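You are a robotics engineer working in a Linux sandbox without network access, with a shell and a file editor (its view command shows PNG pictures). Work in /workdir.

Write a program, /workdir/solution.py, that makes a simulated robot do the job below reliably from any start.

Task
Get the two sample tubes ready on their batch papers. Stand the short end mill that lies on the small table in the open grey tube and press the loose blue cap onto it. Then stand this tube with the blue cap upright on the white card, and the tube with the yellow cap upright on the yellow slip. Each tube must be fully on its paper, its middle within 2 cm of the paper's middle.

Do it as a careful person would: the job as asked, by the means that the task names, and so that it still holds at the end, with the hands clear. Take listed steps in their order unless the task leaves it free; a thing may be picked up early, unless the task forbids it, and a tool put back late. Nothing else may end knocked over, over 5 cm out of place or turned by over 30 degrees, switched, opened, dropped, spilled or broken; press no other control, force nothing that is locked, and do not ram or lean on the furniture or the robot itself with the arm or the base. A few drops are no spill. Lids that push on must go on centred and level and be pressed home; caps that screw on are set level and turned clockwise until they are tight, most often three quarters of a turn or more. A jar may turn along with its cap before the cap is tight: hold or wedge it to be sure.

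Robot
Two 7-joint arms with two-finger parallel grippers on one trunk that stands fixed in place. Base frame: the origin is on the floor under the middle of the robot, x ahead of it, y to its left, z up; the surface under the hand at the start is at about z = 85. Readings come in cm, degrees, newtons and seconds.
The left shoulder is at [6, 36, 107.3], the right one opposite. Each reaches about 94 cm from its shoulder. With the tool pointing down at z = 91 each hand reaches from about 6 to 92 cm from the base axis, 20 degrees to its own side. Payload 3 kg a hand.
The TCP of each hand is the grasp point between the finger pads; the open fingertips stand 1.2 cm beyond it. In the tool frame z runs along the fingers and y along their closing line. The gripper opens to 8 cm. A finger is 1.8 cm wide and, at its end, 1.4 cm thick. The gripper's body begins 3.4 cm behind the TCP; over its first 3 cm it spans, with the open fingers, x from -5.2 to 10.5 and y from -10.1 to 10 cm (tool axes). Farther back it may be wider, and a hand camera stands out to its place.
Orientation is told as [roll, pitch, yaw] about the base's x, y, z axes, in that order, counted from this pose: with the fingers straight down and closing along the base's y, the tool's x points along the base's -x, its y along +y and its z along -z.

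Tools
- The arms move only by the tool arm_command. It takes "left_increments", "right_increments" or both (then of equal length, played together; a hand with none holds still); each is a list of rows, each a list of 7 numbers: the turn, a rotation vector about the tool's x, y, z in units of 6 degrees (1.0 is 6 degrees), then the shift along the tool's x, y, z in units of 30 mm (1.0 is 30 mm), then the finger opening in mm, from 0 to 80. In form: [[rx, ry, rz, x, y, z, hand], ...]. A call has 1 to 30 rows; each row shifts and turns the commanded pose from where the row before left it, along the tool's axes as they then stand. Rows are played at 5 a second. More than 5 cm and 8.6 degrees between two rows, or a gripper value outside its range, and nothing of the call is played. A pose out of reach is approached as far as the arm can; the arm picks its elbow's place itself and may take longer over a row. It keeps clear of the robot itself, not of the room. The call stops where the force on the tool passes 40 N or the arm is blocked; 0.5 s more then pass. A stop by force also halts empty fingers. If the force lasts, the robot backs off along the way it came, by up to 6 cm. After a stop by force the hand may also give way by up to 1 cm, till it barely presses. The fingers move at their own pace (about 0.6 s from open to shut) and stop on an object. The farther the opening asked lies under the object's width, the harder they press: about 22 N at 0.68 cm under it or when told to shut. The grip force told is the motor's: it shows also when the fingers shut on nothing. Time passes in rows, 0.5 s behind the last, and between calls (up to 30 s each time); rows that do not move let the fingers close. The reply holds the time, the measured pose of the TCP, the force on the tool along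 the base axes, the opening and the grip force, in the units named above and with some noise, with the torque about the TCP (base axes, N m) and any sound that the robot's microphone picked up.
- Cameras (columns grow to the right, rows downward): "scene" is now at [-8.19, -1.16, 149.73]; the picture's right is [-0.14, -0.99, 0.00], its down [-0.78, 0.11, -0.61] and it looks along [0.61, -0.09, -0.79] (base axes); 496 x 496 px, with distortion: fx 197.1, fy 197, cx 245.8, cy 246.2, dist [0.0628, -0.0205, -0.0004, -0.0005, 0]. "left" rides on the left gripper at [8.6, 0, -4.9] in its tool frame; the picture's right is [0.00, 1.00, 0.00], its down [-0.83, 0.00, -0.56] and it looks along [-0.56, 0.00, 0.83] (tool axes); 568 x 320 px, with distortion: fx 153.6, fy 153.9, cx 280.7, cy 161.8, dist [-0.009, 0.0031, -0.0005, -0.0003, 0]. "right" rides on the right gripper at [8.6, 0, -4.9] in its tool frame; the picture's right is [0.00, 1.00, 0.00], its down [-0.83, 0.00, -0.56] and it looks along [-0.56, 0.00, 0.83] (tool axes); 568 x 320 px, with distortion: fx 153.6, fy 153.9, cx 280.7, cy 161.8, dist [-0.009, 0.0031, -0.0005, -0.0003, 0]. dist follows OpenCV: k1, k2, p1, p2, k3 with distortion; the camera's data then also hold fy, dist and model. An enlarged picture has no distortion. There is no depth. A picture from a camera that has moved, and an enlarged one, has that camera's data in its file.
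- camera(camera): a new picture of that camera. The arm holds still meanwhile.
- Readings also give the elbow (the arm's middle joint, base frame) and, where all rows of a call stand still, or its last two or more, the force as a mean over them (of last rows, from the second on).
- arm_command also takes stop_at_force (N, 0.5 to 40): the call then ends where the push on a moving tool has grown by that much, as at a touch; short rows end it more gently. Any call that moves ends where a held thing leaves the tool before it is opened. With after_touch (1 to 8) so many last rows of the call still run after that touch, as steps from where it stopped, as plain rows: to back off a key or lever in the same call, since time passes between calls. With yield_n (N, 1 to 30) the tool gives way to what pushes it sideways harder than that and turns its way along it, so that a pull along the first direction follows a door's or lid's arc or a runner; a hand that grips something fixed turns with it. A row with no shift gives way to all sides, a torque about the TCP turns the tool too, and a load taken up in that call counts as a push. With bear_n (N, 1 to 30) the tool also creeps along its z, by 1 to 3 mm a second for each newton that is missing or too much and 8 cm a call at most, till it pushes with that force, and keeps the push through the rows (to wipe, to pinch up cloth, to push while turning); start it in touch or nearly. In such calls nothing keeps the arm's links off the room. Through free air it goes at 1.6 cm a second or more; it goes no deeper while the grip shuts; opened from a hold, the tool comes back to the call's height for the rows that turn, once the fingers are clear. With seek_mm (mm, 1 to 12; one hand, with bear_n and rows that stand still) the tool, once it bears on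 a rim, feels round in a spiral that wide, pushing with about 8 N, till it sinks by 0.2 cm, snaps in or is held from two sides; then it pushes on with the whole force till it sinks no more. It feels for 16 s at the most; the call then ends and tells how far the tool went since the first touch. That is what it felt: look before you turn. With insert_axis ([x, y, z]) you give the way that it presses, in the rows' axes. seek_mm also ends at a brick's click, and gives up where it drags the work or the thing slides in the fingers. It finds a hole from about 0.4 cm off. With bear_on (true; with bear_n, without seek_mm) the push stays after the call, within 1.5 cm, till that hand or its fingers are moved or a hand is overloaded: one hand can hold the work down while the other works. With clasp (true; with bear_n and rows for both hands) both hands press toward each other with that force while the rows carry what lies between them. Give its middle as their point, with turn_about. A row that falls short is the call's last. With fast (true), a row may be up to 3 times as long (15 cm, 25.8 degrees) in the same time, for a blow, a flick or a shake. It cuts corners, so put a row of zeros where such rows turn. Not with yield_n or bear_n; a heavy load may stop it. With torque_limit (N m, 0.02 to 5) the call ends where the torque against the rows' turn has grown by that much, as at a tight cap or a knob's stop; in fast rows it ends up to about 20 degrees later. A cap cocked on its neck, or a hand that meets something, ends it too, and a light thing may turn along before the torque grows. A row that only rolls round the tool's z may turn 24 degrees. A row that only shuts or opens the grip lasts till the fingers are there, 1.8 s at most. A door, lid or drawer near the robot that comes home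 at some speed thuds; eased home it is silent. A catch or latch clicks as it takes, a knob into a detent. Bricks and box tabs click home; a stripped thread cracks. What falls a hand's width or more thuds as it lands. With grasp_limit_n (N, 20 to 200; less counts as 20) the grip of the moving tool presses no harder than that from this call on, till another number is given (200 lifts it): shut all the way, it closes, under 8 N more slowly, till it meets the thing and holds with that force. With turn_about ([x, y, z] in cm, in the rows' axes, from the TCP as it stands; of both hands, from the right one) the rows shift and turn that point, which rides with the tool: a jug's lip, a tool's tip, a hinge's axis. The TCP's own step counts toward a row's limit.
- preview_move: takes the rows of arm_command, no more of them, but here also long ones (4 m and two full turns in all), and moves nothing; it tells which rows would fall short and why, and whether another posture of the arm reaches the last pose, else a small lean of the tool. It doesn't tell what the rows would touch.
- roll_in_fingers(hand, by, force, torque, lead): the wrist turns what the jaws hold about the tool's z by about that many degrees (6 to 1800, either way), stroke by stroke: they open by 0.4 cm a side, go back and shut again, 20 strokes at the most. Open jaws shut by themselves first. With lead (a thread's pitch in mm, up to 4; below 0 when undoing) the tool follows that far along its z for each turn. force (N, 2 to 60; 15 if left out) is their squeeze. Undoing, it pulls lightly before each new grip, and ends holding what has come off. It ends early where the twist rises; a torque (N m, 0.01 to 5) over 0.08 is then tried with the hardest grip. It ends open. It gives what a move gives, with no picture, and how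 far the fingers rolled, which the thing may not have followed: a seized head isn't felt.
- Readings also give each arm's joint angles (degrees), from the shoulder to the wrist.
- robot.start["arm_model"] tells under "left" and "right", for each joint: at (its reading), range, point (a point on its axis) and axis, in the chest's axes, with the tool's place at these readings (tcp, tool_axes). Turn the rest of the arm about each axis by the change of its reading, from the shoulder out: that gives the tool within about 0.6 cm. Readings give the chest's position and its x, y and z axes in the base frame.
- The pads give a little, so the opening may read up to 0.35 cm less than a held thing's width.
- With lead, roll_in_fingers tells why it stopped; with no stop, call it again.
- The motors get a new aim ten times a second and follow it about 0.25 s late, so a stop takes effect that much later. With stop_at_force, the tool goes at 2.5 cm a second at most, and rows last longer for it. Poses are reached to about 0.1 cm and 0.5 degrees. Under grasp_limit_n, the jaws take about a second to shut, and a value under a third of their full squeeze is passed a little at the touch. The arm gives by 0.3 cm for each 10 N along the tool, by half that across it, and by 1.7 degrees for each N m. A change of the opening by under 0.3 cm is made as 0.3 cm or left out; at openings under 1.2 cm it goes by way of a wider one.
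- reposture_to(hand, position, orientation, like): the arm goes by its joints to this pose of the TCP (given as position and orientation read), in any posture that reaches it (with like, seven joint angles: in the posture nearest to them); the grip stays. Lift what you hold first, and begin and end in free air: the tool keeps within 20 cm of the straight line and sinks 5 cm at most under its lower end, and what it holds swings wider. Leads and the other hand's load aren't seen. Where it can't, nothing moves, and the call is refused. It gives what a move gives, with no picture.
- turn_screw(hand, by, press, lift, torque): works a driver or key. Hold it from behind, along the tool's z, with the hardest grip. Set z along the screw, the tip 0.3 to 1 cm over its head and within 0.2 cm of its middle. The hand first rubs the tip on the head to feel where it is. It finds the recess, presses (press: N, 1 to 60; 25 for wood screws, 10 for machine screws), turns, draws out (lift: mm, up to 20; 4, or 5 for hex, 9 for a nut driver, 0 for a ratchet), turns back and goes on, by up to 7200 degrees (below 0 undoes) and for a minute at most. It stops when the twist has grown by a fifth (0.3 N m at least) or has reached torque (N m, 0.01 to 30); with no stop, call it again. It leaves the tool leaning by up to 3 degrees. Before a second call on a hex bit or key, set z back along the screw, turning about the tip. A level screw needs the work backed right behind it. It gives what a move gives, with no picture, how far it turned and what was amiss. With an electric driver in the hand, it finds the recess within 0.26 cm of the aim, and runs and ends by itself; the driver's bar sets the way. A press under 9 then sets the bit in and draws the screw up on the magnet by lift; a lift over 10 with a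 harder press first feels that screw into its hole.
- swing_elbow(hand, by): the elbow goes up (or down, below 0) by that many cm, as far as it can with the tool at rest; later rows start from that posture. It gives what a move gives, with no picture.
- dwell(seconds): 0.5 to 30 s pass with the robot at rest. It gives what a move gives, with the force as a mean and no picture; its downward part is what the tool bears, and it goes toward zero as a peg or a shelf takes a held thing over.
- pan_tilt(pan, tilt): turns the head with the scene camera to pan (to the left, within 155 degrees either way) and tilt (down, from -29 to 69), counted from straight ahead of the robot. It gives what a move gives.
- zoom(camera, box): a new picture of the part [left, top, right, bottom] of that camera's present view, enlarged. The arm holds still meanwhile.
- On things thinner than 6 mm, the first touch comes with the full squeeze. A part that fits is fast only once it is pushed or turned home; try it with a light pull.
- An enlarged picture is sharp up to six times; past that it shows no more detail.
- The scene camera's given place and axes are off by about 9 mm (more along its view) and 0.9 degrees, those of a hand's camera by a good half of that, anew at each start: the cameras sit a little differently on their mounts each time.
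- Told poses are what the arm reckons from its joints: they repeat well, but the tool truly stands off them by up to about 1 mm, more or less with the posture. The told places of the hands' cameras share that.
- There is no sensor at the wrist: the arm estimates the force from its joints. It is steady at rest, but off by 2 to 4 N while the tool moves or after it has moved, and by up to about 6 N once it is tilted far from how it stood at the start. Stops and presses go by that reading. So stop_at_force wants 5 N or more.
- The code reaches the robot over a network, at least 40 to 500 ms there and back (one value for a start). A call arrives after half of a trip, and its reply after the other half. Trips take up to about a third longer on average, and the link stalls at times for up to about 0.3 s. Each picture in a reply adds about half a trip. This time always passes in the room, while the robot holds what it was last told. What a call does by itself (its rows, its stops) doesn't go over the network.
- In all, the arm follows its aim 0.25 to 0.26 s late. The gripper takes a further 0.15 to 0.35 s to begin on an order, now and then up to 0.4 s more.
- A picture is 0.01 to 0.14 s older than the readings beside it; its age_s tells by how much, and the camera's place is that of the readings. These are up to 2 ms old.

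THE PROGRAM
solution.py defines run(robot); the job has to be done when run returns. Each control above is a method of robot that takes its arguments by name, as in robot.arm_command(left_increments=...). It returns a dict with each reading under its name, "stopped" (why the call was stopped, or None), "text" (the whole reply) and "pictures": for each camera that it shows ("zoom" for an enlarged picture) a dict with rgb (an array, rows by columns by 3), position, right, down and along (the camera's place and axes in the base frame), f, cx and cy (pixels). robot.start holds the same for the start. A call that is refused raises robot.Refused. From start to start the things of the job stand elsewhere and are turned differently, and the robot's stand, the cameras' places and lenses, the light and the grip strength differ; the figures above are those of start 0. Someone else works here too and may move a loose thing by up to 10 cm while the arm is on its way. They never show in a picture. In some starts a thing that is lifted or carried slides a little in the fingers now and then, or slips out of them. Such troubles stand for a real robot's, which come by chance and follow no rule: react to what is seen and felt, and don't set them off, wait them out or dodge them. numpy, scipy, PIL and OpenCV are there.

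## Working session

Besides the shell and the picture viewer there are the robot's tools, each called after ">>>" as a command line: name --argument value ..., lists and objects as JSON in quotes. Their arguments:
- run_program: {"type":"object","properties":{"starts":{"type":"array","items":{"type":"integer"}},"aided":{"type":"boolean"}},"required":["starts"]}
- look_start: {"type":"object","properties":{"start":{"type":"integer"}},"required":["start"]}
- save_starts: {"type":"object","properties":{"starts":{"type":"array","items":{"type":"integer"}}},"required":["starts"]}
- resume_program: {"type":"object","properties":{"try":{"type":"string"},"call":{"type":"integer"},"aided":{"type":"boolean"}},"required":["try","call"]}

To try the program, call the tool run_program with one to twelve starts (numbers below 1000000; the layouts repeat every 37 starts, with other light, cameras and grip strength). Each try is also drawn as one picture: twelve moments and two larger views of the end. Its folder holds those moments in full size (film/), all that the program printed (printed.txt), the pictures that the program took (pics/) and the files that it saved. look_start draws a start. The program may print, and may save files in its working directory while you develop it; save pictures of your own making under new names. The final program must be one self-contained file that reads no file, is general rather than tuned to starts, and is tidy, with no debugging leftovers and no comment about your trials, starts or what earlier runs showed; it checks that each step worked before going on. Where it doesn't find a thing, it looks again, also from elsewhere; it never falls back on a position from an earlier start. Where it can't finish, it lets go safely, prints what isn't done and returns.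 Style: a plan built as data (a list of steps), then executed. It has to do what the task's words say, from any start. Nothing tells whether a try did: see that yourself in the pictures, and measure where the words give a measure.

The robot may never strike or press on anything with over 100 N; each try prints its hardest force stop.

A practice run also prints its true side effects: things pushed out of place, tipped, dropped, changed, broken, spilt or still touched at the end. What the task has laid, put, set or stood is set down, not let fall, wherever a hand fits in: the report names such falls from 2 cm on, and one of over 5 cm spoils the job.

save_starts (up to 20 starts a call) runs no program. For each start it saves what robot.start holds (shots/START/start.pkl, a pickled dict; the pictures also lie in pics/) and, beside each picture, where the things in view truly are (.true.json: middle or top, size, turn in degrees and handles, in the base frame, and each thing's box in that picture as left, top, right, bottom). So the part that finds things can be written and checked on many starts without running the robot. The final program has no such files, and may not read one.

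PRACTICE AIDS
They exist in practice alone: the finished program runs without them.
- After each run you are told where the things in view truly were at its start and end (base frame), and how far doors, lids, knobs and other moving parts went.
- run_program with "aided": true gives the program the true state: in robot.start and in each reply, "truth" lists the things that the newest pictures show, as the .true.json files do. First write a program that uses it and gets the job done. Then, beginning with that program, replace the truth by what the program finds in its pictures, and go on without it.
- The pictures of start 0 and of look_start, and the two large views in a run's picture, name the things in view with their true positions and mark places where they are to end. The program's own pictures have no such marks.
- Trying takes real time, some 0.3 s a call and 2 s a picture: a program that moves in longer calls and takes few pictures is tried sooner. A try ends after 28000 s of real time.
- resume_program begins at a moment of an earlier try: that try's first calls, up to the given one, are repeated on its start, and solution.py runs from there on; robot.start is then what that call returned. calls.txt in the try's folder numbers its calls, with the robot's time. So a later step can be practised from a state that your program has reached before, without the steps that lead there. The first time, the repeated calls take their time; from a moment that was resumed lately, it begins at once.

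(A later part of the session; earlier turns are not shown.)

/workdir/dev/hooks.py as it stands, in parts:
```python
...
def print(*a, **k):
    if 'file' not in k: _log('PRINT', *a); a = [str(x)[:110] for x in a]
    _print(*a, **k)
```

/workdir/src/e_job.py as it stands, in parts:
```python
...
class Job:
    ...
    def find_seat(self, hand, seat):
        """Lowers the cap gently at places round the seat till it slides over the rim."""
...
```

```bash
cd /workdir && python3 - <<'E'
L=[l.split() for l in open('runs/024_start33/calls.txt') if l[0].isdigit()]
t=0; out=[]
for n,s,_,name in L:
    out.append(f"{n}{ {'arm_command':':','zoom':'Z','swing_elbow':'S','preview_move':'P'}.get(name,name)}{float(s)-t:.1f}"); t=float(s)
print(' '.join(out[75:290]))
E
grep -E "put_cap_on|TWO|FIT" runs/025_start33/log.txt | sed -n 5,60p | cut -c1-250
```

```text
76:1.0 77Z0.0 78Z0.1 79Z0.1 80Z0.0 81:4.2 82:1.5 83S0.9 84:1.5 85:0.7 86P0.1 87:1.5 88:1.6 89:1.5 90:1.6 91:1.5 92Z0.0 93:1.6 94:1.2 95Z0.0 96:1.5 97:5.6 98:1.1 99:2.5 100:1.0 101:1.8 102:1.6 103:3.1 104:1.8 105:1.1 106Z0.1 107:1.6 108:1.1 109Z0.1 110Z0.1 111:1.8 112:1.0 113:2.3 114:0.9 115:2.0 116:1.1 117:2.0 118:0.9 119:1.6 120:1.0 121:1.9 122:1.0 123:1.5 124:1.0 125:1.7 126:1.0 127:1.9 128:1.0 129:1.9 130:1.0 131:2.0 132:0.9 133:1.6 134:1.0 135:1.6 136:0.9 137:2.0 138:0.9 139:2.1 140:0.9 141:1.5 142:1.0 143:1.7 144:0.9 145:1.9 146:0.9 147:1.8 148:0.9 149:1.6 150:0.9 151:1.8 152:0.9 153:2.0 154:1.1 155:1.9 156:1.0 157:1.8 158:1.1 159:1.9 160:0.9 161:1.8 162:2.9 163:1.2 164:1.7 165:1.4 166:2.1 167:1.6 168S0.8 169:1.6 170:0.9 171Z0.0 172Z0.1 173Z0.1 174Z0.1 175:4.1 176S0.9 177:1.6 178:1.0 179P0.0 180:1.6 181:1.5 182:1.6 183:1.6 184:0.7 185Z0.1 186:1.6 187:1.1 188Z0.0 189:1.5 190:5.6 191:1.1 192:2.7 193:0.9 194:1.9 195:1.5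 196:3.0 197:1.6 198:1.2 199Z0.0 200:1.8 201:1.2 202Z0.0 203Z0.1 204:1.8 205:0.9 206:2.1 207:1.2 208:2.2 209:0.9 210:2.0 211:1.2 212:2.0 213:0.9 214:1.7 215:0.9 216:2.1 217:1.0 218:1.9 219:0.9 220:2.0 221:0.9 222:1.8 223:1.1 224:2.0 225:0.9 226:1.9 227:1.2 228:1.9 229:1.1 230:2.1 231:1.0 232:2.0 233:1.0 234:2.1 235:0.9 236:2.1 237:1.1 238:2.3 239:1.1 240:2.0 241:1.0 242:2.0 243:1.1 244:2.2 245:0.9 246:1.8 247:1.1 248:1.7 249:1.0 250:1.9 251:1.1 252:2.0 253:1.2 254:2.0 255:3.0 256:1.1 257:1.8 258:1.2 259:2.1 260:1.6 261:1.6 262:1.5 263:1.6 264:0.7 265Z0.1 266Z0.0 267Z0.1 268Z0.1 269:4.3 270:1.5 271:1.6 272S0.8 273:1.6 274:0.7 275P0.0 276:1.6 277:1.5 278:1.6 279:1.3 280Z0.1 281:1.7 282:1.1 283Z0.1 284:1.4 285:5.6 286:1.1 287:2.7 288:1.0 289:1.3 290:1.5
[ 87  112.7]    close_tube/put_cap_on/take/examine_from_two_sides:cap r [ 59.91 -22.47 109.65] [-0.  0. 28.] F [-0.8, -1.6, 0.7] w 7.99 0.1 e-34  
[ 88  114.2]    close_tube/put_cap_on/take/examine_from_two_sides:cap r [ 61.55 -19.13 105.46] [-0.  0. -6.] F [0.8, -2.1, 0.8] w 7.99 0.1 e-31  
[ 89  115.8]    close_tube/put_cap_on/take/examine_from_two_sides:cap r [ 63.13 -15.86 101.44] [ -0.   0. -39.] F [-0.5, -1.3, 0.3] w 7.99 0.1 e-28  
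[ 90  117.4]    close_tube/put_cap_on/take/examine_from_two_sides:cap r [ 64.09 -13.96  98.99] [ -0.   0. -60.] F [0.8, -1.3, -0.1] w 7.99 0.2 e-26  
[ 91  117.4] FIT examine:cap sup 1.00 moved [-0.13  0.02  0.    0.    0.  ] err [0.03 0.09 0.  ] tilt 0
[ 92  119.0]    close_tube/put_cap_on/take/examine_from_two_sides:cap r [ 64.07 -13.88  98.91] [-0. -0. 12.] F [0.3, -2.3, -0.2] w 7.99 0.0 e-27  
[ 93  120.2]    close_tube/put_cap_on/take/examine_from_two_sides:cap r [ 64.1  -13.91  98.9 ] [-0. -0. 30.] F [-0.3, -1.8, 1.4] w 7.99 0.0 e-28  
[ 94  120.2] FIT examine:cap sup 0.99 moved [-0.01  0.01  0.    0.    0.  ] err [0.02 0.1  0.  ] tilt 0
[ 94  120.2] TWO cap err [-0.06  0.07  0.  ] tilt 0
[ 95  121.7]    close_tube/put_cap_on/take:cap r [ 64.   -13.91  98.89] [ 0. -0. 30.] F [0.2, -1.7, 2.0] w 4.98 0.0 e-28  
[ 96  127.3]    close_tube/put_cap_on/take:cap r [ 63.98 -13.85  87.37] [-0. -0. 30.] F [0.4, -1.3, 1.3] w 4.98 0.1 e-25  
[ 97  128.4]    close_tube/put_cap_on/take/just_over_table r [ 63.98 -13.9   86.75] [-0. -0. 30.] F [1.2, -2.8, 1.3] w 4.98 0.2 e-25  
[ 98  131.3]    close_tube/put_cap_on/take/just_over_table r [ 63.97 -13.89  86.25] [ 0. -0. 30.] F [1.5, -1.6, 0.9] w 4.98 0.0 e-25 ["stopped in row 12 (right hand): the force on the tool changed by as much as was asked; the commanded pose now lies 
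[ 99  132.3]    close_tube/put_cap_on/take:cap r [ 64.04 -13.98  86.28] [ 0.  0. 30.] F [1.2, 0.0, 0.5] w 4.98 0.2 e-25  
[100  134.1]    close_tube/put_cap_on/take:cap r [ 64.05 -13.98  86.28] [ 0.  0. 30.] F [1.3, 0.0, 0.4] w 3.17 29.8 e-25  
[101  135.7]    close_tube/put_cap_on/take:cap r [ 64.   -13.89  87.61] [ 0.  0. 30.] F [0.9, -0.8, -2.2] w 3.17 30.0 e-25  cap[ 64.  -13.9  87.1]t0
[102  138.6]    close_tube/put_cap_on r [ 70.58 -26.42  99.05] [ 0.  0. 30.] F [0.6, -1.8, -0.1] w 3.17 30.0 e-30  cap[ 70.6 -26.5  98.5]t0
[103  140.2]    close_tube/put_cap_on/examine_from_two_sides:tube r [ 70.6  -26.36  99.1 ] [  0.  -0. -42.] F [0.5, -1.1, 0.3] w 3.17 29.5 e-28  
[104  141.3]    close_tube/put_cap_on/examine_from_two_sides:tube r [ 70.61 -26.34  99.12] [  0.  -0. -60.] F [0.5, -1.3, 1.6] w 3.17 30.3 e-27  cap[ 70.6 -26.4  98.6]t0
[105  141.3] FIT examine:tube sup 0.76 moved [-0.03 -0.03  0.    0.    0.  ] err [0.02 0.13 0.  ] tilt 0
[106  143.2]    close_tube/put_cap_on/examine_from_two_sides:tube r [ 70.55 -26.29  99.06] [ 0.  0. 12.] F [0.2, -1.5, 1.1] w 3.17 29.8 e-29  cap[ 70.5 -26.3  98.5]t0
[107  144.4]    close_tube/put_cap_on/examine_from_two_sides:tube r [ 70.54 -26.28  99.02] [ 0.  0. 30.] F [1.6, -1.5, 0.3] w 3.17 29.9 e-30  
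[108  144.4] FIT examine:tube sup 0.70 moved [-0.04 -0.    0.    0.    0.  ] err [-0.01  0.13  0.  ] tilt 0
[108  144.4] TWO tube err [-0.06  0.09  0.  ] tilt 0
[109  144.4] FIT hold:cap sup 0.82 moved [ 0.05  0.11 -0.03  0.   -0.21] err [ 0.09  0.13 -0.08] tilt 0 seen -0
[110  146.4]    close_tube/put_cap_on/find_seat r [ 70.51 -26.38  96.57] [ 0.  0. 30.] F [0.3, -0.8, 0.6] w 3.17 30.5 e-30  cap[ 70.5 -26.4  96. ]t0
[111  147.3]    close_tube/put_cap_on/find_seat r [ 70.51 -26.38  96.16] [ 0.  0. 30.] F [0.9, -2.1, 0.5] w 3.17 29.5 e-30  cap[ 70.5 -26.4  95.6]t0
[112  150.1]    close_tube/put_cap_on/find_seat r [ 70.47 -26.39  95.04] [ 0.  0. 30.] F [0.2, -3.1, 1.8] w 3.17 30.0 e-30  cap[ 70.5 -26.4  94.5]t0
[113  151.6]    close_tube/put_cap_on/press r [ 70.51 -26.38  94.66] [ 0.  0. 30.] F [0.3, -0.3, 6.1] w 3.17 29.6 e-29  cap[ 70.5 -26.4  94.1]t0
[114  152.8]    close_tube/put_cap_on/press r [ 70.58 -26.38  94.66] [ 0. -0. 30.] F [-1.1, -0.7, 9.5] w 3.17 29.6 e-29  
[115  153.7]    close_tube/put_cap_on/press r [ 70.57 -26.39  94.65] [-0. -0. 30.] F [-1.1, -0.6, 12.2] w 3.17 30.2 e-29  
[116  154.8]    close_tube/put_cap_on/press r [ 70.62 -26.38  94.64] [-0. -0. 30.] F [-1.1, -1.3, 15.5] w 3.17 29.5 e-29  cap[ 70.6 -26.4  94.1]t1
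[117  156.0]    close_tube/put_cap_on/press r [ 70.62 -26.38  94.52] [-0. -0. 30.] F [-2.0, -2.5, 18.0] w 3.17 29.7 e-29 ['heard: snap'] tube[ 70.6 -26.4  89.7]t0 cap[ 70.6 -26.4  94. ]t0
[118  157.7]    close_tube/put_cap_on/press r [ 70.5  -26.36  94.58] [ 0.  0. 30.] F [2.1, -1.7, 1.1] w 3.17 29.9 e-29  mill[ 70.5 -26.4  89.9]t1 tube[ 70.5 -26.5  89.7]t0 cap[ 70.5 -26.4  94. ]t1
[119  159.1]    close_tube/put_cap_on/let_go r [ 70.5  -26.36  94.57] [ 0.  0. 30.] F [1.8, -1.7, 0.4] w 4.98 0.0 e-29  mill[ 70.4 -26.4  89.8]t0 cap[ 70.4 -26.5  94. ]t0
[120  160.4]    close_tube/put_cap_on/withdraw r [ 70.49 -26.41  98.91] [-0.  0. 30.] F [-0.2, -2.1, 0.3] w 4.98 0.1 e-30  
[138  178.4] FIT examine:tube sup 0.92 moved [-0.12 -0.02  0.    0.    0.  ] err [0.04 0.12 0.  ] tilt 0
[141  183.1] FIT examine:tube sup 0.87 moved [0.01 0.01 0.   0.   0.  ] err [0.04 0.13 0.  ] tilt 0
[145  187.4] FIT hold:capped sup 0.90 moved [-0.07  0.04 -0.03  0.    0.35] err [-0.08  0.1  -0.02] tilt 1 seen 0
[147  191.7] FIT examine:card sup 0.91 moved [-0.09  0.01  0.    0.03  0.  ] err [-0.01  0.12  0.  ] tilt 0
[148  191.7] FIT hold:capped sup 0.87 moved [-0.09  0.03 -0.01  0.    0.31] err [-0.02  0.14  0.  ] tilt 1 seen 0
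[154  199.0] FIT examine:tube sup 0.71 moved [0.13 0.01 0.   0.   0.  ] err [0.12 0.12 0.  ] tilt 0
[172  217.8] FIT examine:yellow sup 0.99 moved [-0.11  0.04  0.    0.    0.  ] err [ 0.07 -0.06  0.  ] tilt 0
[175  222.5] FIT examine:yellow sup 0.98 moved [-0.02 -0.03  0.    0.    0.  ] err [ 0.05 -0.09  0.  ] tilt 0
[179  226.8] FIT hold:yellow sup 0.98 moved [ 0.03  0.02 -0.12  0.   -0.05] err [ 0.07 -0.06 -0.01] tilt 0 seen -0
[181  233.8] FIT examine:slip sup 0.90 moved [-0.01 -0.01  0.    0.29  0.  ] err [ 0.03 -0.04  0.  ] tilt None
[182  233.8] FIT hold:yellow sup 0.74 moved [-0.04  0.   -0.02  0.   -0.45] err [-0.03 -0.08  0.07] tilt 0 seen -1
[188  241.2] FIT examine:yellow sup 0.67 moved [-0.05 -0.14  0.    0.    0.  ] err [ 0.08 -0.19  0.  ] tilt 0
```

```bash
cd /workdir && for f in runs/0{1[6-9],2}*/log.txt; do n=$(grep -c "find_seat.*stopped" $f); if [ $n -gt 0 ]; then echo "$f $n"; grep "find_seat" $f | python3 -c "
import sys,re
o=[]
for l in sys.stdin:
    z=re.search(r' [lr] \[([^\]]*)\]',l).group(1).split()[2]; F=re.search(r'F \[([^\]]*)\]',l).group(1).split()[2]
    o.append(z+'/'+F+('*' if 'stopped' in l else ''))
print('   ',' '.join(o[:30]))"; fi; done
```

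```text
runs/016_start3/log.txt 9
    96.54/0.8 96.24/0.8 95.66/1.6* 96.14/-0.5 95.64/1.2* 96.17/-1.7 95.68/0.4* 96.13/-0.6 95.66/1.1* 96.16/-0.6 95.66/1.5* 96.09/0.3 95.66/1.1* 96.15/-0.7 95.67/0.7* 96.14/-1.4 95.65/-0.4* 96.14/-1.4 95.65/0.0* 96.18/-1.0 95./1.1
runs/016_start37/log.txt 3
    96.65/-0.7 96.08/1.2 95.71/1.4* 96.13/-1.3 95.71/0.8* 96.14/0.2 95.69/1.8* 96.18/-1.9 94.98/-0.7
runs/016_start45/log.txt 22
    96.35/0.0 95.93/0.9 95.7/2.9* 95.9/1.2 95.69/1.6* 95.91/-1.5 95.69/1.0* 95.89/0.0 95.69/2.0* 95.89/-0.6 95.71/-0.6* 95.9/-1.2 95.68/-0.1* 95.91/-2.0 95.7/0.9* 95.88/-0.1 95.67/0.6* 95.91/-0.9 95.68/0.8* 95.89/0.7 95.67/2.4* 95.86/0.0 95.68/2.0* 95.9/-1.2 95.69/-0.2* 95.87/-1.9 95.66/0.3* 95.92/-0.4 95.66/1.5* 95.88/-0.9
runs/016_start5/log.txt 1
    96.57/0.7 96.16/0.4 95.68/1.7* 96.18/1.0 95./2.1
runs/016_start9/log.txt 8
    96.54/-1.1 96.15/-0.1 95.67/-0.8* 96.15/-0.9 95.72/-0.2* 96.1/-1.4 95.71/0.1* 96.14/-1.4 95.72/-1.1* 96.12/-2.0 95.71/-0.5* 96.18/-1.9 95.72/0.9* 96.17/-1.0 95.72/-0.5* 96.18/-1.5 95.71/0.2* 96.14/-0.8 95.02/-1.4
runs/017_start74/log.txt 7
    96.95/-0.1 96.55/1.1 95.86/1.5* 96.47/-0.1 95.87/1.5* 96.53/0.3 95.86/1.9* 96.52/-0.1 95.89/2.0* 96.46/-0.1 95.86/1.7* 96.47/0.9 95.86/1.5* 96.45/0.8 95.87/4.0* 96.46/2.3 95.36/2.4
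runs/017_start77/log.txt 11
    96.59/0.3 96.16/-0.1 95.61/0.4* 96.1/0.3 95.58/1.4* 96.18/0.4 95.62/0.5* 96.18/-0.2 95.66/0.7* 96.11/-0.7 95.61/1.1* 96.1/1.2 95.64/0.7* 96.07/0.3 95.61/1.2* 96.14/-0.5 95.57/-1.3* 96.22/2.0 95.55/0.8* 96.19/-0.4 95.65/0.3* 96.12/0.0 95.62/1.0* 96.12/-0.8 95.03/-0.3
runs/017_start81/log.txt 1
    96.63/-0.6 96.1/-0.1 95.56/0.5* 96.18/-1.1 95.06/0.0
runs/017_start82/log.txt 8
    96.54/0.0 96.14/-0.5 95.63/0.9* 96.12/-1.6 95.65/0.9* 96.15/-0.3 95.64/1.3* 96.14/-0.7 95.65/2.2* 96.14/-2.5 95.65/2.0* 96.12/-0.1 95.64/1.1* 96.1/-1.3 95.64/2.1* 96.13/-0.4 95.64/2.5* 96.14/-2.0 95.01/1.4
runs/017_start83/log.txt 7
    96.58/-0.3 96.19/-0.6 95.75/0.1* 96.21/-0.7 95.81/1.2* 96.15/-0.4 95.81/0.9* 96.14/0.0 95.82/1.2* 96.13/-0.4 95.8/0.7* 96.09/-0.9 95.83/0.5* 96.16/-0.7 95.79/0.5* 96.16/-0.2 95./-0.1
runs/017_start84/log.txt 1
    96.58/-0.7 96.18/0.4 95.8/1.9* 96.1/-0.1 95.04/1.4
runs/017_start85/log.txt 1
    96.56/-0.9 96.13/1.5 95.6/1.9* 96.11/-1.8 95.07/0.3
runs/018_start75/log.txt 3
    96.57/1.8 96.15/1.2 95.74/0.9* 96.13/-0.3 95.73/1.4* 96.18/1.1 95.74/1.5* 96.18/-1.1 94.98/0.0
runs/025_start28/log.txt 3
    96.88/0.0 96.57/0.3 95.93/0.8* 96.47/-1.0 95.94/-0.4* 96.5/-0.8 95.91/0.5* 96.48/0.3 95.36/-1.1
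runs/025_start32/log.txt 3
    96.6/0.4 96.2/-0.8 95.66/-0.7* 96.15/-0.9 95.67/0.4* 96.16/-0.7 95.59/-0.3* 96.18/-2.1 95.09/-0.8
```

```bash
cd /workdir && for f in runs/016_start3 runs/016_start9 runs/017_start77 runs/017_start82 runs/017_start83 runs/025_start28 runs/025_start32; do grep "find_seat" $f/log.txt | python3 -c "
import sys,re
o=[];t0=None
for l in sys.stdin:
    t=float(re.search(r'\[ *\d+ +([\d.]+)\]',l).group(1)); r=re.search(r'stopped in row (\d+)',l)
    if t0: o.append('%.1f'%(t-t0)+('*r'+r.group(1) if r else ''))
    t0=t
print('$f',' '.join(o[:30]))"; done; ls runs/024_start33/pics | sed -n 40,90p | grep png | tr '\n' ' '
```

```text
runs/016_start3 1.1 2.5*r9 1.3 2.3*r8 1.4 2.2*r8 1.3 2.2*r7 1.3 2.3*r8 1.3 2.3*r8 1.3 2.4*r9 1.3 2.5*r9 1.2 2.3*r8 1.3 2.9
runs/016_start9 1.1 2.4*r9 1.3 2.4*r8 1.1 2.3*r8 1.1 2.4*r8 1.1 2.1*r7 1.1 2.0*r6 1.1 2.3*r8 1.1 2.1*r7 1.1 2.9
runs/017_start77 1.0 2.5*r9 1.2 2.4*r9 1.2 2.4*r9 1.2 2.3*r9 1.2 2.4*r9 1.1 2.7*r10 1.3 2.4*r9 1.2 2.4*r9 1.2 2.6*r10 1.2 2.3*r9 1.2 2.4*r9 1.1 2.8
runs/017_start82 0.9 2.2*r8 1.2 2.0*r7 1.2 2.1*r8 1.1 2.2*r8 1.1 2.0*r7 1.2 2.1*r8 1.2 2.0*r7 1.1 2.2*r8 1.2 2.7
runs/017_start83 1.0 2.0*r7 1.0 2.0*r7 1.0 2.1*r7 0.9 1.9*r6 1.0 2.1*r7 0.9 2.2*r8 1.0 2.0*r7 1.0 2.8
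runs/025_start28 1.1 2.5*r9 1.3 2.5*r9 1.3 2.6*r9 1.3 2.9
runs/025_start32 1.1 2.2*r8 1.3 2.2*r7 1.3 2.5*r9 1.3 2.9
056_zoom.png 071_zoom.png 072_zoom.png 075_zoom.png 076_zoom.png 093_zoom.png 094_zoom.png 095_zoom.png 096_zoom.png 111_zoom.png 114_zoom.png 127_zoom.png 131_zoom.png 132_zoom.png 201_zoom.png 202_zoom.png 203_zoom.png 204_zoom.png 216_zoom.png 219_zoom.png 232_zoom.png 235_zoom.png 236_zoom.png 303_zoom.png 304_zoom.png 305_zoom.png 
```

```bash
cd /workdir && python3 - <<'E'
import glob,re,numpy as np
rows=[]
for f in sorted(glob.glob('runs/01[6-9]*/log.txt')+glob.glob('runs/02*/log.txt')):
    g=None
    for l in open(f):
        m=re.search(r' [lr] \[([^\]]*)\]',l)
        if not m: continue
        z=float(m.group(1).split()[2])
        if re.search(r'take:(tube|yellow)',l) and re.search(r' w [23]\.\d+ [1-9]\d',l) and g is None: g=z
        if re.search(r'carry:(tube|yellow) ',l) and 'stopped in row' in l and 'force' in l and g is not None:
            rows.append((round(z-g,2),f[5:-8])); g=None
        if 'table_views' in l: g=None
a=np.array([r[0] for r in rows]); print(len(a),np.percentile(a,[0,5,50,95,100])); print(sorted(rows)[-6:])
E
```

```text
107 [-0.03  -0.01   0.03   0.338  1.47 ]
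[(0.38, '017_start80'), (0.39, '017_start74'), (0.43, '017_start79'), (0.5, '018_start86'), (0.53, '017_start83'), (1.47, '017_start77')]
```

```bash
cd /workdir && for r in 017_start83 017_start77; do grep -E "carry" runs/$r/log.txt | grep -B3 -A3 "carry:[a-z]* .*stopped" | cut -c1-330 | sed 's/the force on the tool changed by as much as was asked; the commanded pose now lies on the row.s line/F/' | head -16; echo; done
```

```text
[ 51   55.2]    fill/carry/take:tube l [44.89 -4.24 94.87] [  0.   0. -75.] F [-0.4, -0.7, -1.0] w 2.73 36.2 e28  tube[44.8 -4.3 92.2]t0
[ 53   58.3]    fill/carry:tube l [60.09  0.04 94.85] [  0.   0. -75.] F [0.1, -2.4, -1.6] w 2.73 36.1 e28  tube[60.  -0.1 92.2]t0
[ 55   59.9]    fill/carry:tube l [60.11 -0.01 93.35] [  0.   0. -75.] F [0.2, -2.5, -1.1] w 2.73 36.4 e27  tube[60.  -0.1 90.6]t0
[ 56   61.8]    fill/carry:tube l [60.03 -0.03 92.4 ] [  0.   0. -75.] F [0.0, -3.4, -0.1] w 2.73 35.9 e27 ["stopped in row 6 (left hand): F"] tube[60.  -0.1 89.7]t0
[ 57   63.2]    fill/carry/let_go l [60.03 -0.02 92.41] [  0.   0. -75.] F [-0.1, -3.6, -0.1] w 3.22 0.0 e27  
[ 58   64.5]    fill/carry/let_go l [60.03 -0.03 92.14] [  0.   0. -75.] F [0.1, -3.1, -0.6] w 3.22 0.1 e27  
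[ 59   65.8]    fill/carry/let_go l [60.03 -0.03 92.14] [  0.   0. -75.] F [0.0, -3.0, -0.5] w 5.0 0.0 e27  
--
[187  244.6]    deliver/carry:tube l [43.35 21.87 95.37] [  0.  -0. -15.] F [0.5, -1.4, -1.6] w 2.69 35.7 e33  mill[43.6 21.9 92.4]t0 tube[43.5 21.8 92.2]t0 cap[43.5 21.8 96.6]t0
[188  245.6]    deliver/carry:tube l [41.81 23.77 95.37] [  0.  -0. -15.] F [0.7, -1.0, -3.2] w 2.69 36.6 e34  mill[42.  23.8 92.4]t1 tube[42.  23.7 92.2]t0 cap[42.  23.7 96.6]t0
[191  247.5]    deliver/carry:tube l [41.94 23.99 93.93] [  0.  -0. -15.] F [0.4, -0.7, -2.0] w 2.69 36.2 e33  mill[42.2 24.  91. ]t0 tube[42.1 24.  90.8]t0 cap[42.1 23.9 95.1]t0
[192  249.3]    deliver/carry:tube l [41.87 24.01 92.89] [  0.   0. -15.] F [0.3, -1.3, -0.9] w 2.69 36.2 e33 ["stopped in row 6 (left hand): F"] mill[42.1 24.  89.9]t1 tube[42.  23.9 89.8]t1 cap[42.  23.9 94.1]t0
[193  250.7]    deliver/carry/let_go l [41.87 24.01 92.88] [  0.   0. -15.] F [0.4, -0.9, -1.1] w 3.11 0.0 e33 ['heard: snap'] mill[42.  24.1 89.9]t0 tube[41.9 24.  89.7]t0
[194  251.9]    deliver/carry/let_go l [41.87 23.99 92.54] [  0.   0. -15.] F [0.2, -1.1, -0.6] w 3.11 0.1 e33  
[195  253.1]    deliver/carry/let_go l [41.88 23.99 92.54] [  0.   0. -15.] F [0.3, -1.1, -0.5] w 5.0 0.0 e33  
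--

[ 50   53.9]    fill/carry/take:tube l [62.07 15.52 94.89] [  0.   0. -60.] F [0.3, -1.2, -0.7] w 2.75 25.9 e32  tube[62.2 15.2 92.2]t0
[ 52   57.3]    fill/carry:tube l [59.95 -0.05 95.03] [  0.   1. -60.] F [1.2, 0.5, 1.2] w 2.7 26.1 e26  tube[59.8  1.3 89.9]t11
[ 54   59.1]    fill/carry:tube l [60.21  0.18 93.82] [  1.   1. -60.] F [5.7, 2.5, 20.2] w 2.79 26.3 e26  tube[59.9  1.4 89.8]t9
[ 55   60.4]    fill/carry:tube l [60.16  0.03 93.86] [  1.   1. -60.] F [-0.6, -0.7, 4.4] w 2.7 26.0 e26 ["stopped in row 3 (left hand): F"] tube[59.7  1.2 89.8]t8
[ 56   62.0]    fill/carry/let_go l [60.14  0.03 93.86] [  1.   1. -60.] F [-0.7, -0.8, 0.6] w 3.2 0.1 e26  tube[59.6  1.9 89.7]t0
[ 57   63.2]    fill/carry/let_go l [60.19  0.1  93.41] [  0.   1. -60.] F [-0.2, -0.9, 1.6] w 3.2 0.0 e26  
[ 58   64.6]    fill/carry/let_go l [60.18  0.1  93.42] [  0.   1. -60.] F [-0.2, -0.8, 1.6] w 5.0 0.1 e26  
--
[190  256.5]    deliver/carry:tube l [43.26 22.28 94.84] [  0.  -1. -60.] F [0.2, -1.2, -0.9] w 2.7 25.7 e34  mill[43.4 22.1 92.4]t5 tube[43.4 22.1 92.2]t1 cap[43.4 22.1 96.5]t1
[191  257.4]    deliver/carry:tube l [41.78 24.17 94.86] [  0.  -1. -60.] F [-0.2, -1.6, -0.8] w 2.7 25.9 e35  mill[42.  23.7 92.4]t1 tube[41.9 24.  92.2]t1 cap[41.9 24.  96.5]t1
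[194  259.4]    deliver/carry:tube l [41.92 24.25 93.41] [  0.  -1. -60.] F [-0.6, -2.4, -0.5] w 2.7 26.0 e35  mill[42.2 23.8 90.9]t1 tube[42.  24.1 90.8]t1 cap[42.  24.1 95.1]t1
[195  261.4]    deliver/carry:tube l [41.88 24.17 92.4 ] [  0.  -1. -60.] F [-1.3, -0.9, 1.5] w 2.7 26.4 e34 ["stopped in row 7 (left hand): F"] mill[42.2 23.7 89.9]t1 tube[42.  24.  89.8]t0 cap[42.  24.  94.1]t0
[196  262.8]    deliver/carry/let_go l [41.87 24.16 92.4 ] [  0.  -1. -60.] F [-1.3, -0.9, 0.5] w 3.11 0.0 e34  mill[42.2 23.7 89.9]t0 tube[42.  23.9 89.7]t0
[197  264.0]    deliver/carry/let_go l [41.87 24.18 92.06] [  0.  -1. -60.] F [-0.4, -2.1, 0.3] w 3.11 0.1 e34  
[198  265.4]    deliver/carry/let_go l [41.88 24.18 92.05] [  0.  -1. -60.] F [-0.3, -2.0, 0.4] w 5.02 0.1 e34  
--
```

```bash
cd /workdir && grep -H "held thing left" runs/*/log.txt | grep -v PRINT | sed -E 's/F \[[^]]*\]//; s/\["stopped[^]]*\]//' | cut -c6-230; for d in runs/021* runs/024*; do grep -l "left the tool" $d/printed.txt; done | xargs grep -H "" | cut -c1-150
```

```text
009_start0/log.txt:[ 48   76.8]    fill/take:mill l [60.43  6.99 89.06] [   0.    0. -180.]  w 0.0 16.9 ["left joints allow a turn about the tool's z of: [50.0, -310.0]", 'stopped in row 4 (left hand): the held thing left the
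009_start0/log.txt:[ 67  109.5]    fill l [59.52  8.34 99.21] [  -0.    0. -171.]  w 0.0 17.2 ["left joints allow a turn about the tool's z of: [60.0, -300.0]", 'stopped in row 5 (left hand): the held thing left the tool; the
010_start10/log.txt:[ 50   72.4]    fill/take:mill l [65.3   6.94 88.83] [  0.  -0. 180.]  w 0.0 23.1 ['stopped in row 5 (left hand): the held thing left the tool; the commanded pose is now the measured one'] mill[61.5  8.4 8
010_start18/log.txt:[ 31   50.1]    fill r [ 60.7    6.44 104.51] [ -0.  -0. 174.]  w 0.0 22.8 ['heard: thud', 'stopped in row 8 (right hand): the held thing left the tool; the commanded pose is now the measured one'] mill[52
012_start13/log.txt:[100  181.1]    fill l [60.22 -2.93 95.78] [   0.   -0. -179.]  w 0.0 27.1 e22 ['stopped in row 4 (left hand): the held thing left the tool; the commanded pose is now the measured one'] mill[55.6 -3.1 85.5
012_start13/log.txt:[171  330.7]    fill l [53.93 -7.24 97.9 ] [ -0.  -0. -64.]  w 0.0 26.4 e20 ['heard: thud', 'stopped in row 9 (left hand): the held thing left the tool; the commanded pose is now the measured one'] mill[ 5
012_start13/log.txt:[265  515.3]    fill l [ 57.61 -10.04  97.84] [ -0.   0. -40.]  w 0.0 26.3 e20 ['heard: thud', 'stops so far: 2, the hardest at 40 N', 'stopped in row 9 (left hand): the held thing left the tool; the comma
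012_start13/log.txt:[317  610.1]    fill l [ 58.62 -11.75  97.93] [ -0.   0. -40.]  w 0.0 27.3 e19 ['stops so far: 2, the hardest at 40 N', 'stopped in row 6 (left hand): the held thing left the tool; the commanded pose is no
012_start2/log.txt:[110  151.8]    stand_back l [51.95  0.44 97.87] [ -0.  -0. -17.]  w 0.0 31.1 e27 ['heard: thud', 'stopped in row 4 (left hand): the held thing left the tool; the commanded pose is now the measured one'] mi
012_start2/log.txt:[162  221.5]    fill l [52.6  -0.04 95.85] [-0. -0. -7.]  w 0.0 26.4 e26 ['stopped in row 4 (left hand): the held thing left the tool; the commanded pose is now the measured one'] mill[56.8 -0.3 85.5]t90
012_start8/log.txt:[ 70   88.3]    fill l [59.85  6.83 97.98] [  -0.    0. -167.]  w 0.0 17.1 e27 ['heard: thud', 'stopped in row 6 (left hand): the held thing left the tool; the commanded pose is now the measured one'] mill[
012_start8/log.txt:[121  157.9]    fill/take:mill l [57.3   6.77 88.73] [   0.    0. -177.]  w 0.0 17.3 e25 ['stopped in row 5 (left hand): the held thing left the tool; the commanded pose is now the measured one'] mill[53.5 
012_start8/log.txt:[151  200.1]    fill l [52.79 -0.55 97.93] [  0.   0. -93.]  w 0.0 17.1 e25 ['heard: thud', 'stopped in row 5 (left hand): the held thing left the tool; the commanded pose is now the measured one'] mill[51.
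013_start0/log.txt:[121  189.4]    close_tube r [ 53.93 -14.07  96.7 ] [-0.  0. 30.]  w 0.0 17.5 e-32 ['stopped in row 4 (right hand): the held thing left the tool; the commanded pose is now the measured one'] cap[ 54.5 -13.8
013_start0/log.txt:[149  234.5]    close_tube r [ 54.39 -13.85  98.66] [ 0.  0. 30.]  w 0.0 17.5 e-32 ['stopped in row 5 (right hand): the held thing left the tool; the commanded pose is now the measured one'] cap[ 53.9 -13.5
013_start0/log.txt:[173  276.1]    close_tube/take:cap r [ 53.8  -13.52  88.76] [  0.  -0. 120.]  w 0.0 16.3 e-31 ['stopped in row 5 (right hand): the held thing left the tool; the commanded pose is now the measured one'] cap
013_start0/log.txt:[197  318.4]    close_tube r [ 53.59 -13.13  99.03] [  0.   0. 120.]  w 1.85 0.0 e-32 ['stopped in row 6 (right hand): the held thing left the tool; the commanded pose is now the measured one'] cap[ 53.6 -1
013_start0/log.txt:[220  357.9]    close_tube r [ 52.9  -10.32  99.12] [ -0.   0. 110.]  w 0.0 17.9 e-33 ['heard: thud', 'stopped in row 7 (right hand): the held thing left the tool; the commanded pose is now the measured one
013_start0/log.txt:[591 1017.4]    close_tube r [ 59.96 -20.46  89.29] [ 0.  0. 75.]  w 0.0 16.8 e-24 ['stopped in row 1 (right hand): the held thing left the tool; the commanded pose is now the measured one'] cap[ 59.1 -20.2
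013_start13/log.txt:[105  188.7]    fill l [60.29 -2.86 98.65] [-0.  9. 42.]  w 0.0 25.4 e18 ['heard: thud', 'stopped in row 5 (left hand): the held thing left the tool; the commanded pose is now the measured one'] mill[67.  
013_start8/log.txt:[ 71   91.1]    fill/take:mill l [60.17  7.05 88.75] [   0.   -0. -180.]  w 0.0 18.0 e24 ['stopped in row 5 (left hand): the held thing left the tool; the commanded pose is now the measured one'] mill[56.5 
015_start0/log.txt:[125  550.5]    close_tube/turn_cap r [ 63.37 -10.97  89.05] [  0.  34. -23.]  w 0.0 15.5 e-24 ['stopped in row 12 (right hand): the held thing left the tool; the commanded pose is now the measured one'] ca
015_start0/log.txt:[622 1443.3]    close_tube/turn_cap r [67.36  1.63 89.02] [-0. -2. 42.]  w 0.0 17.2 e-20 ['stopped in row 1 (right hand): the held thing left the tool; the commanded pose is now the measured one'] cap[70.8 
017_start75/log.txt:[ 58   83.1]    fill/carry:tube r [ 51.9  -13.52  95.03] [-0. -5. 60.]  w 0.0 22.9 e-32 ['stopped in row 5 (right hand): the held thing left the tool; the commanded pose is now the measured one'] tube[63.7
017_start80/log.txt:[ 57   82.2]    fill r [70.41  2.25 97.87] [  0.  -0. 103.]  w 0.0 25.3 e-19 ['heard: thud', 'stopped in row 8 (right hand): the held thing left the tool; the commanded pose is now the measured one'] mill[
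017_start80/log.txt:[ 87  129.4]    fill/take:mill r [68.99  4.99 88.71] [  0.   0. 127.]  w 0.0 27.1 e-19 ['stopped in row 5 (right hand): the held thing left the tool; the commanded pose is now the measured one'] 
017_start80/log.txt:[121  184.9]    fill r [68.99  5.16 98.01] [  0.   0. -40.]  w 0.0 27.8 e-16 ['heard: thud', 'stopped in row 12 (right hand): the held thing left the tool; the commanded pose is now the measured one'] mill
018_start87/log.txt:[134  160.8]    fill/lower_mill l [ 53.65  -7.59 105.38] [-0. 90. 60.]  w 0.0 18.7 e24 ['heard: thud', 'stopped in row 4 (left hand): the held thing left the tool; the commanded pose is now the measured on
018_start92/log.txt:[ 57   67.8]    fill r [60.51  7.01 97.97] [  0.  -0. 103.]  w 0.0 18.0 e-18 ['heard: thud', 'stopped in row 9 (right hand): the held thing left the tool; the commanded pose is now the measured one'] mill[
018_start92/log.txt:[ 89  114.4]    fill r [63.27  6.96 98.72] [  0.   9. -45.]  w 0.0 19.0 e-18 ['heard: thud', 'stopped in row 4 (right hand): the held thing left the tool; the commanded pose is now the measured one'] mill[
019_start114/log.txt:[ 88  107.6]    fill r [49.59 -6.89 98.74] [  0.  10. -48.]  w 0.0 26.0 e-31 ['heard: thud', 'stopped in row 9 (right hand): the held thing left the tool; the commanded pose is now the measured one'] mill
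runs/021_start25/printed.txt:setback: stopped in row 6 (right hand): the held thing left the tool; the commanded pose is now the measured one
runs/021_start25/printed.txt:all steps done
runs/024_start35/printed.txt:setback: stopped in row 6 (right hand): the held thing left the tool; the commanded pose is now the measured one
runs/024_start35/printed.txt:setback: stopped in row 5 (right hand): the held thing left the tool; the commanded pose is now the measured one
runs/024_start35/printed.txt:all steps done
```

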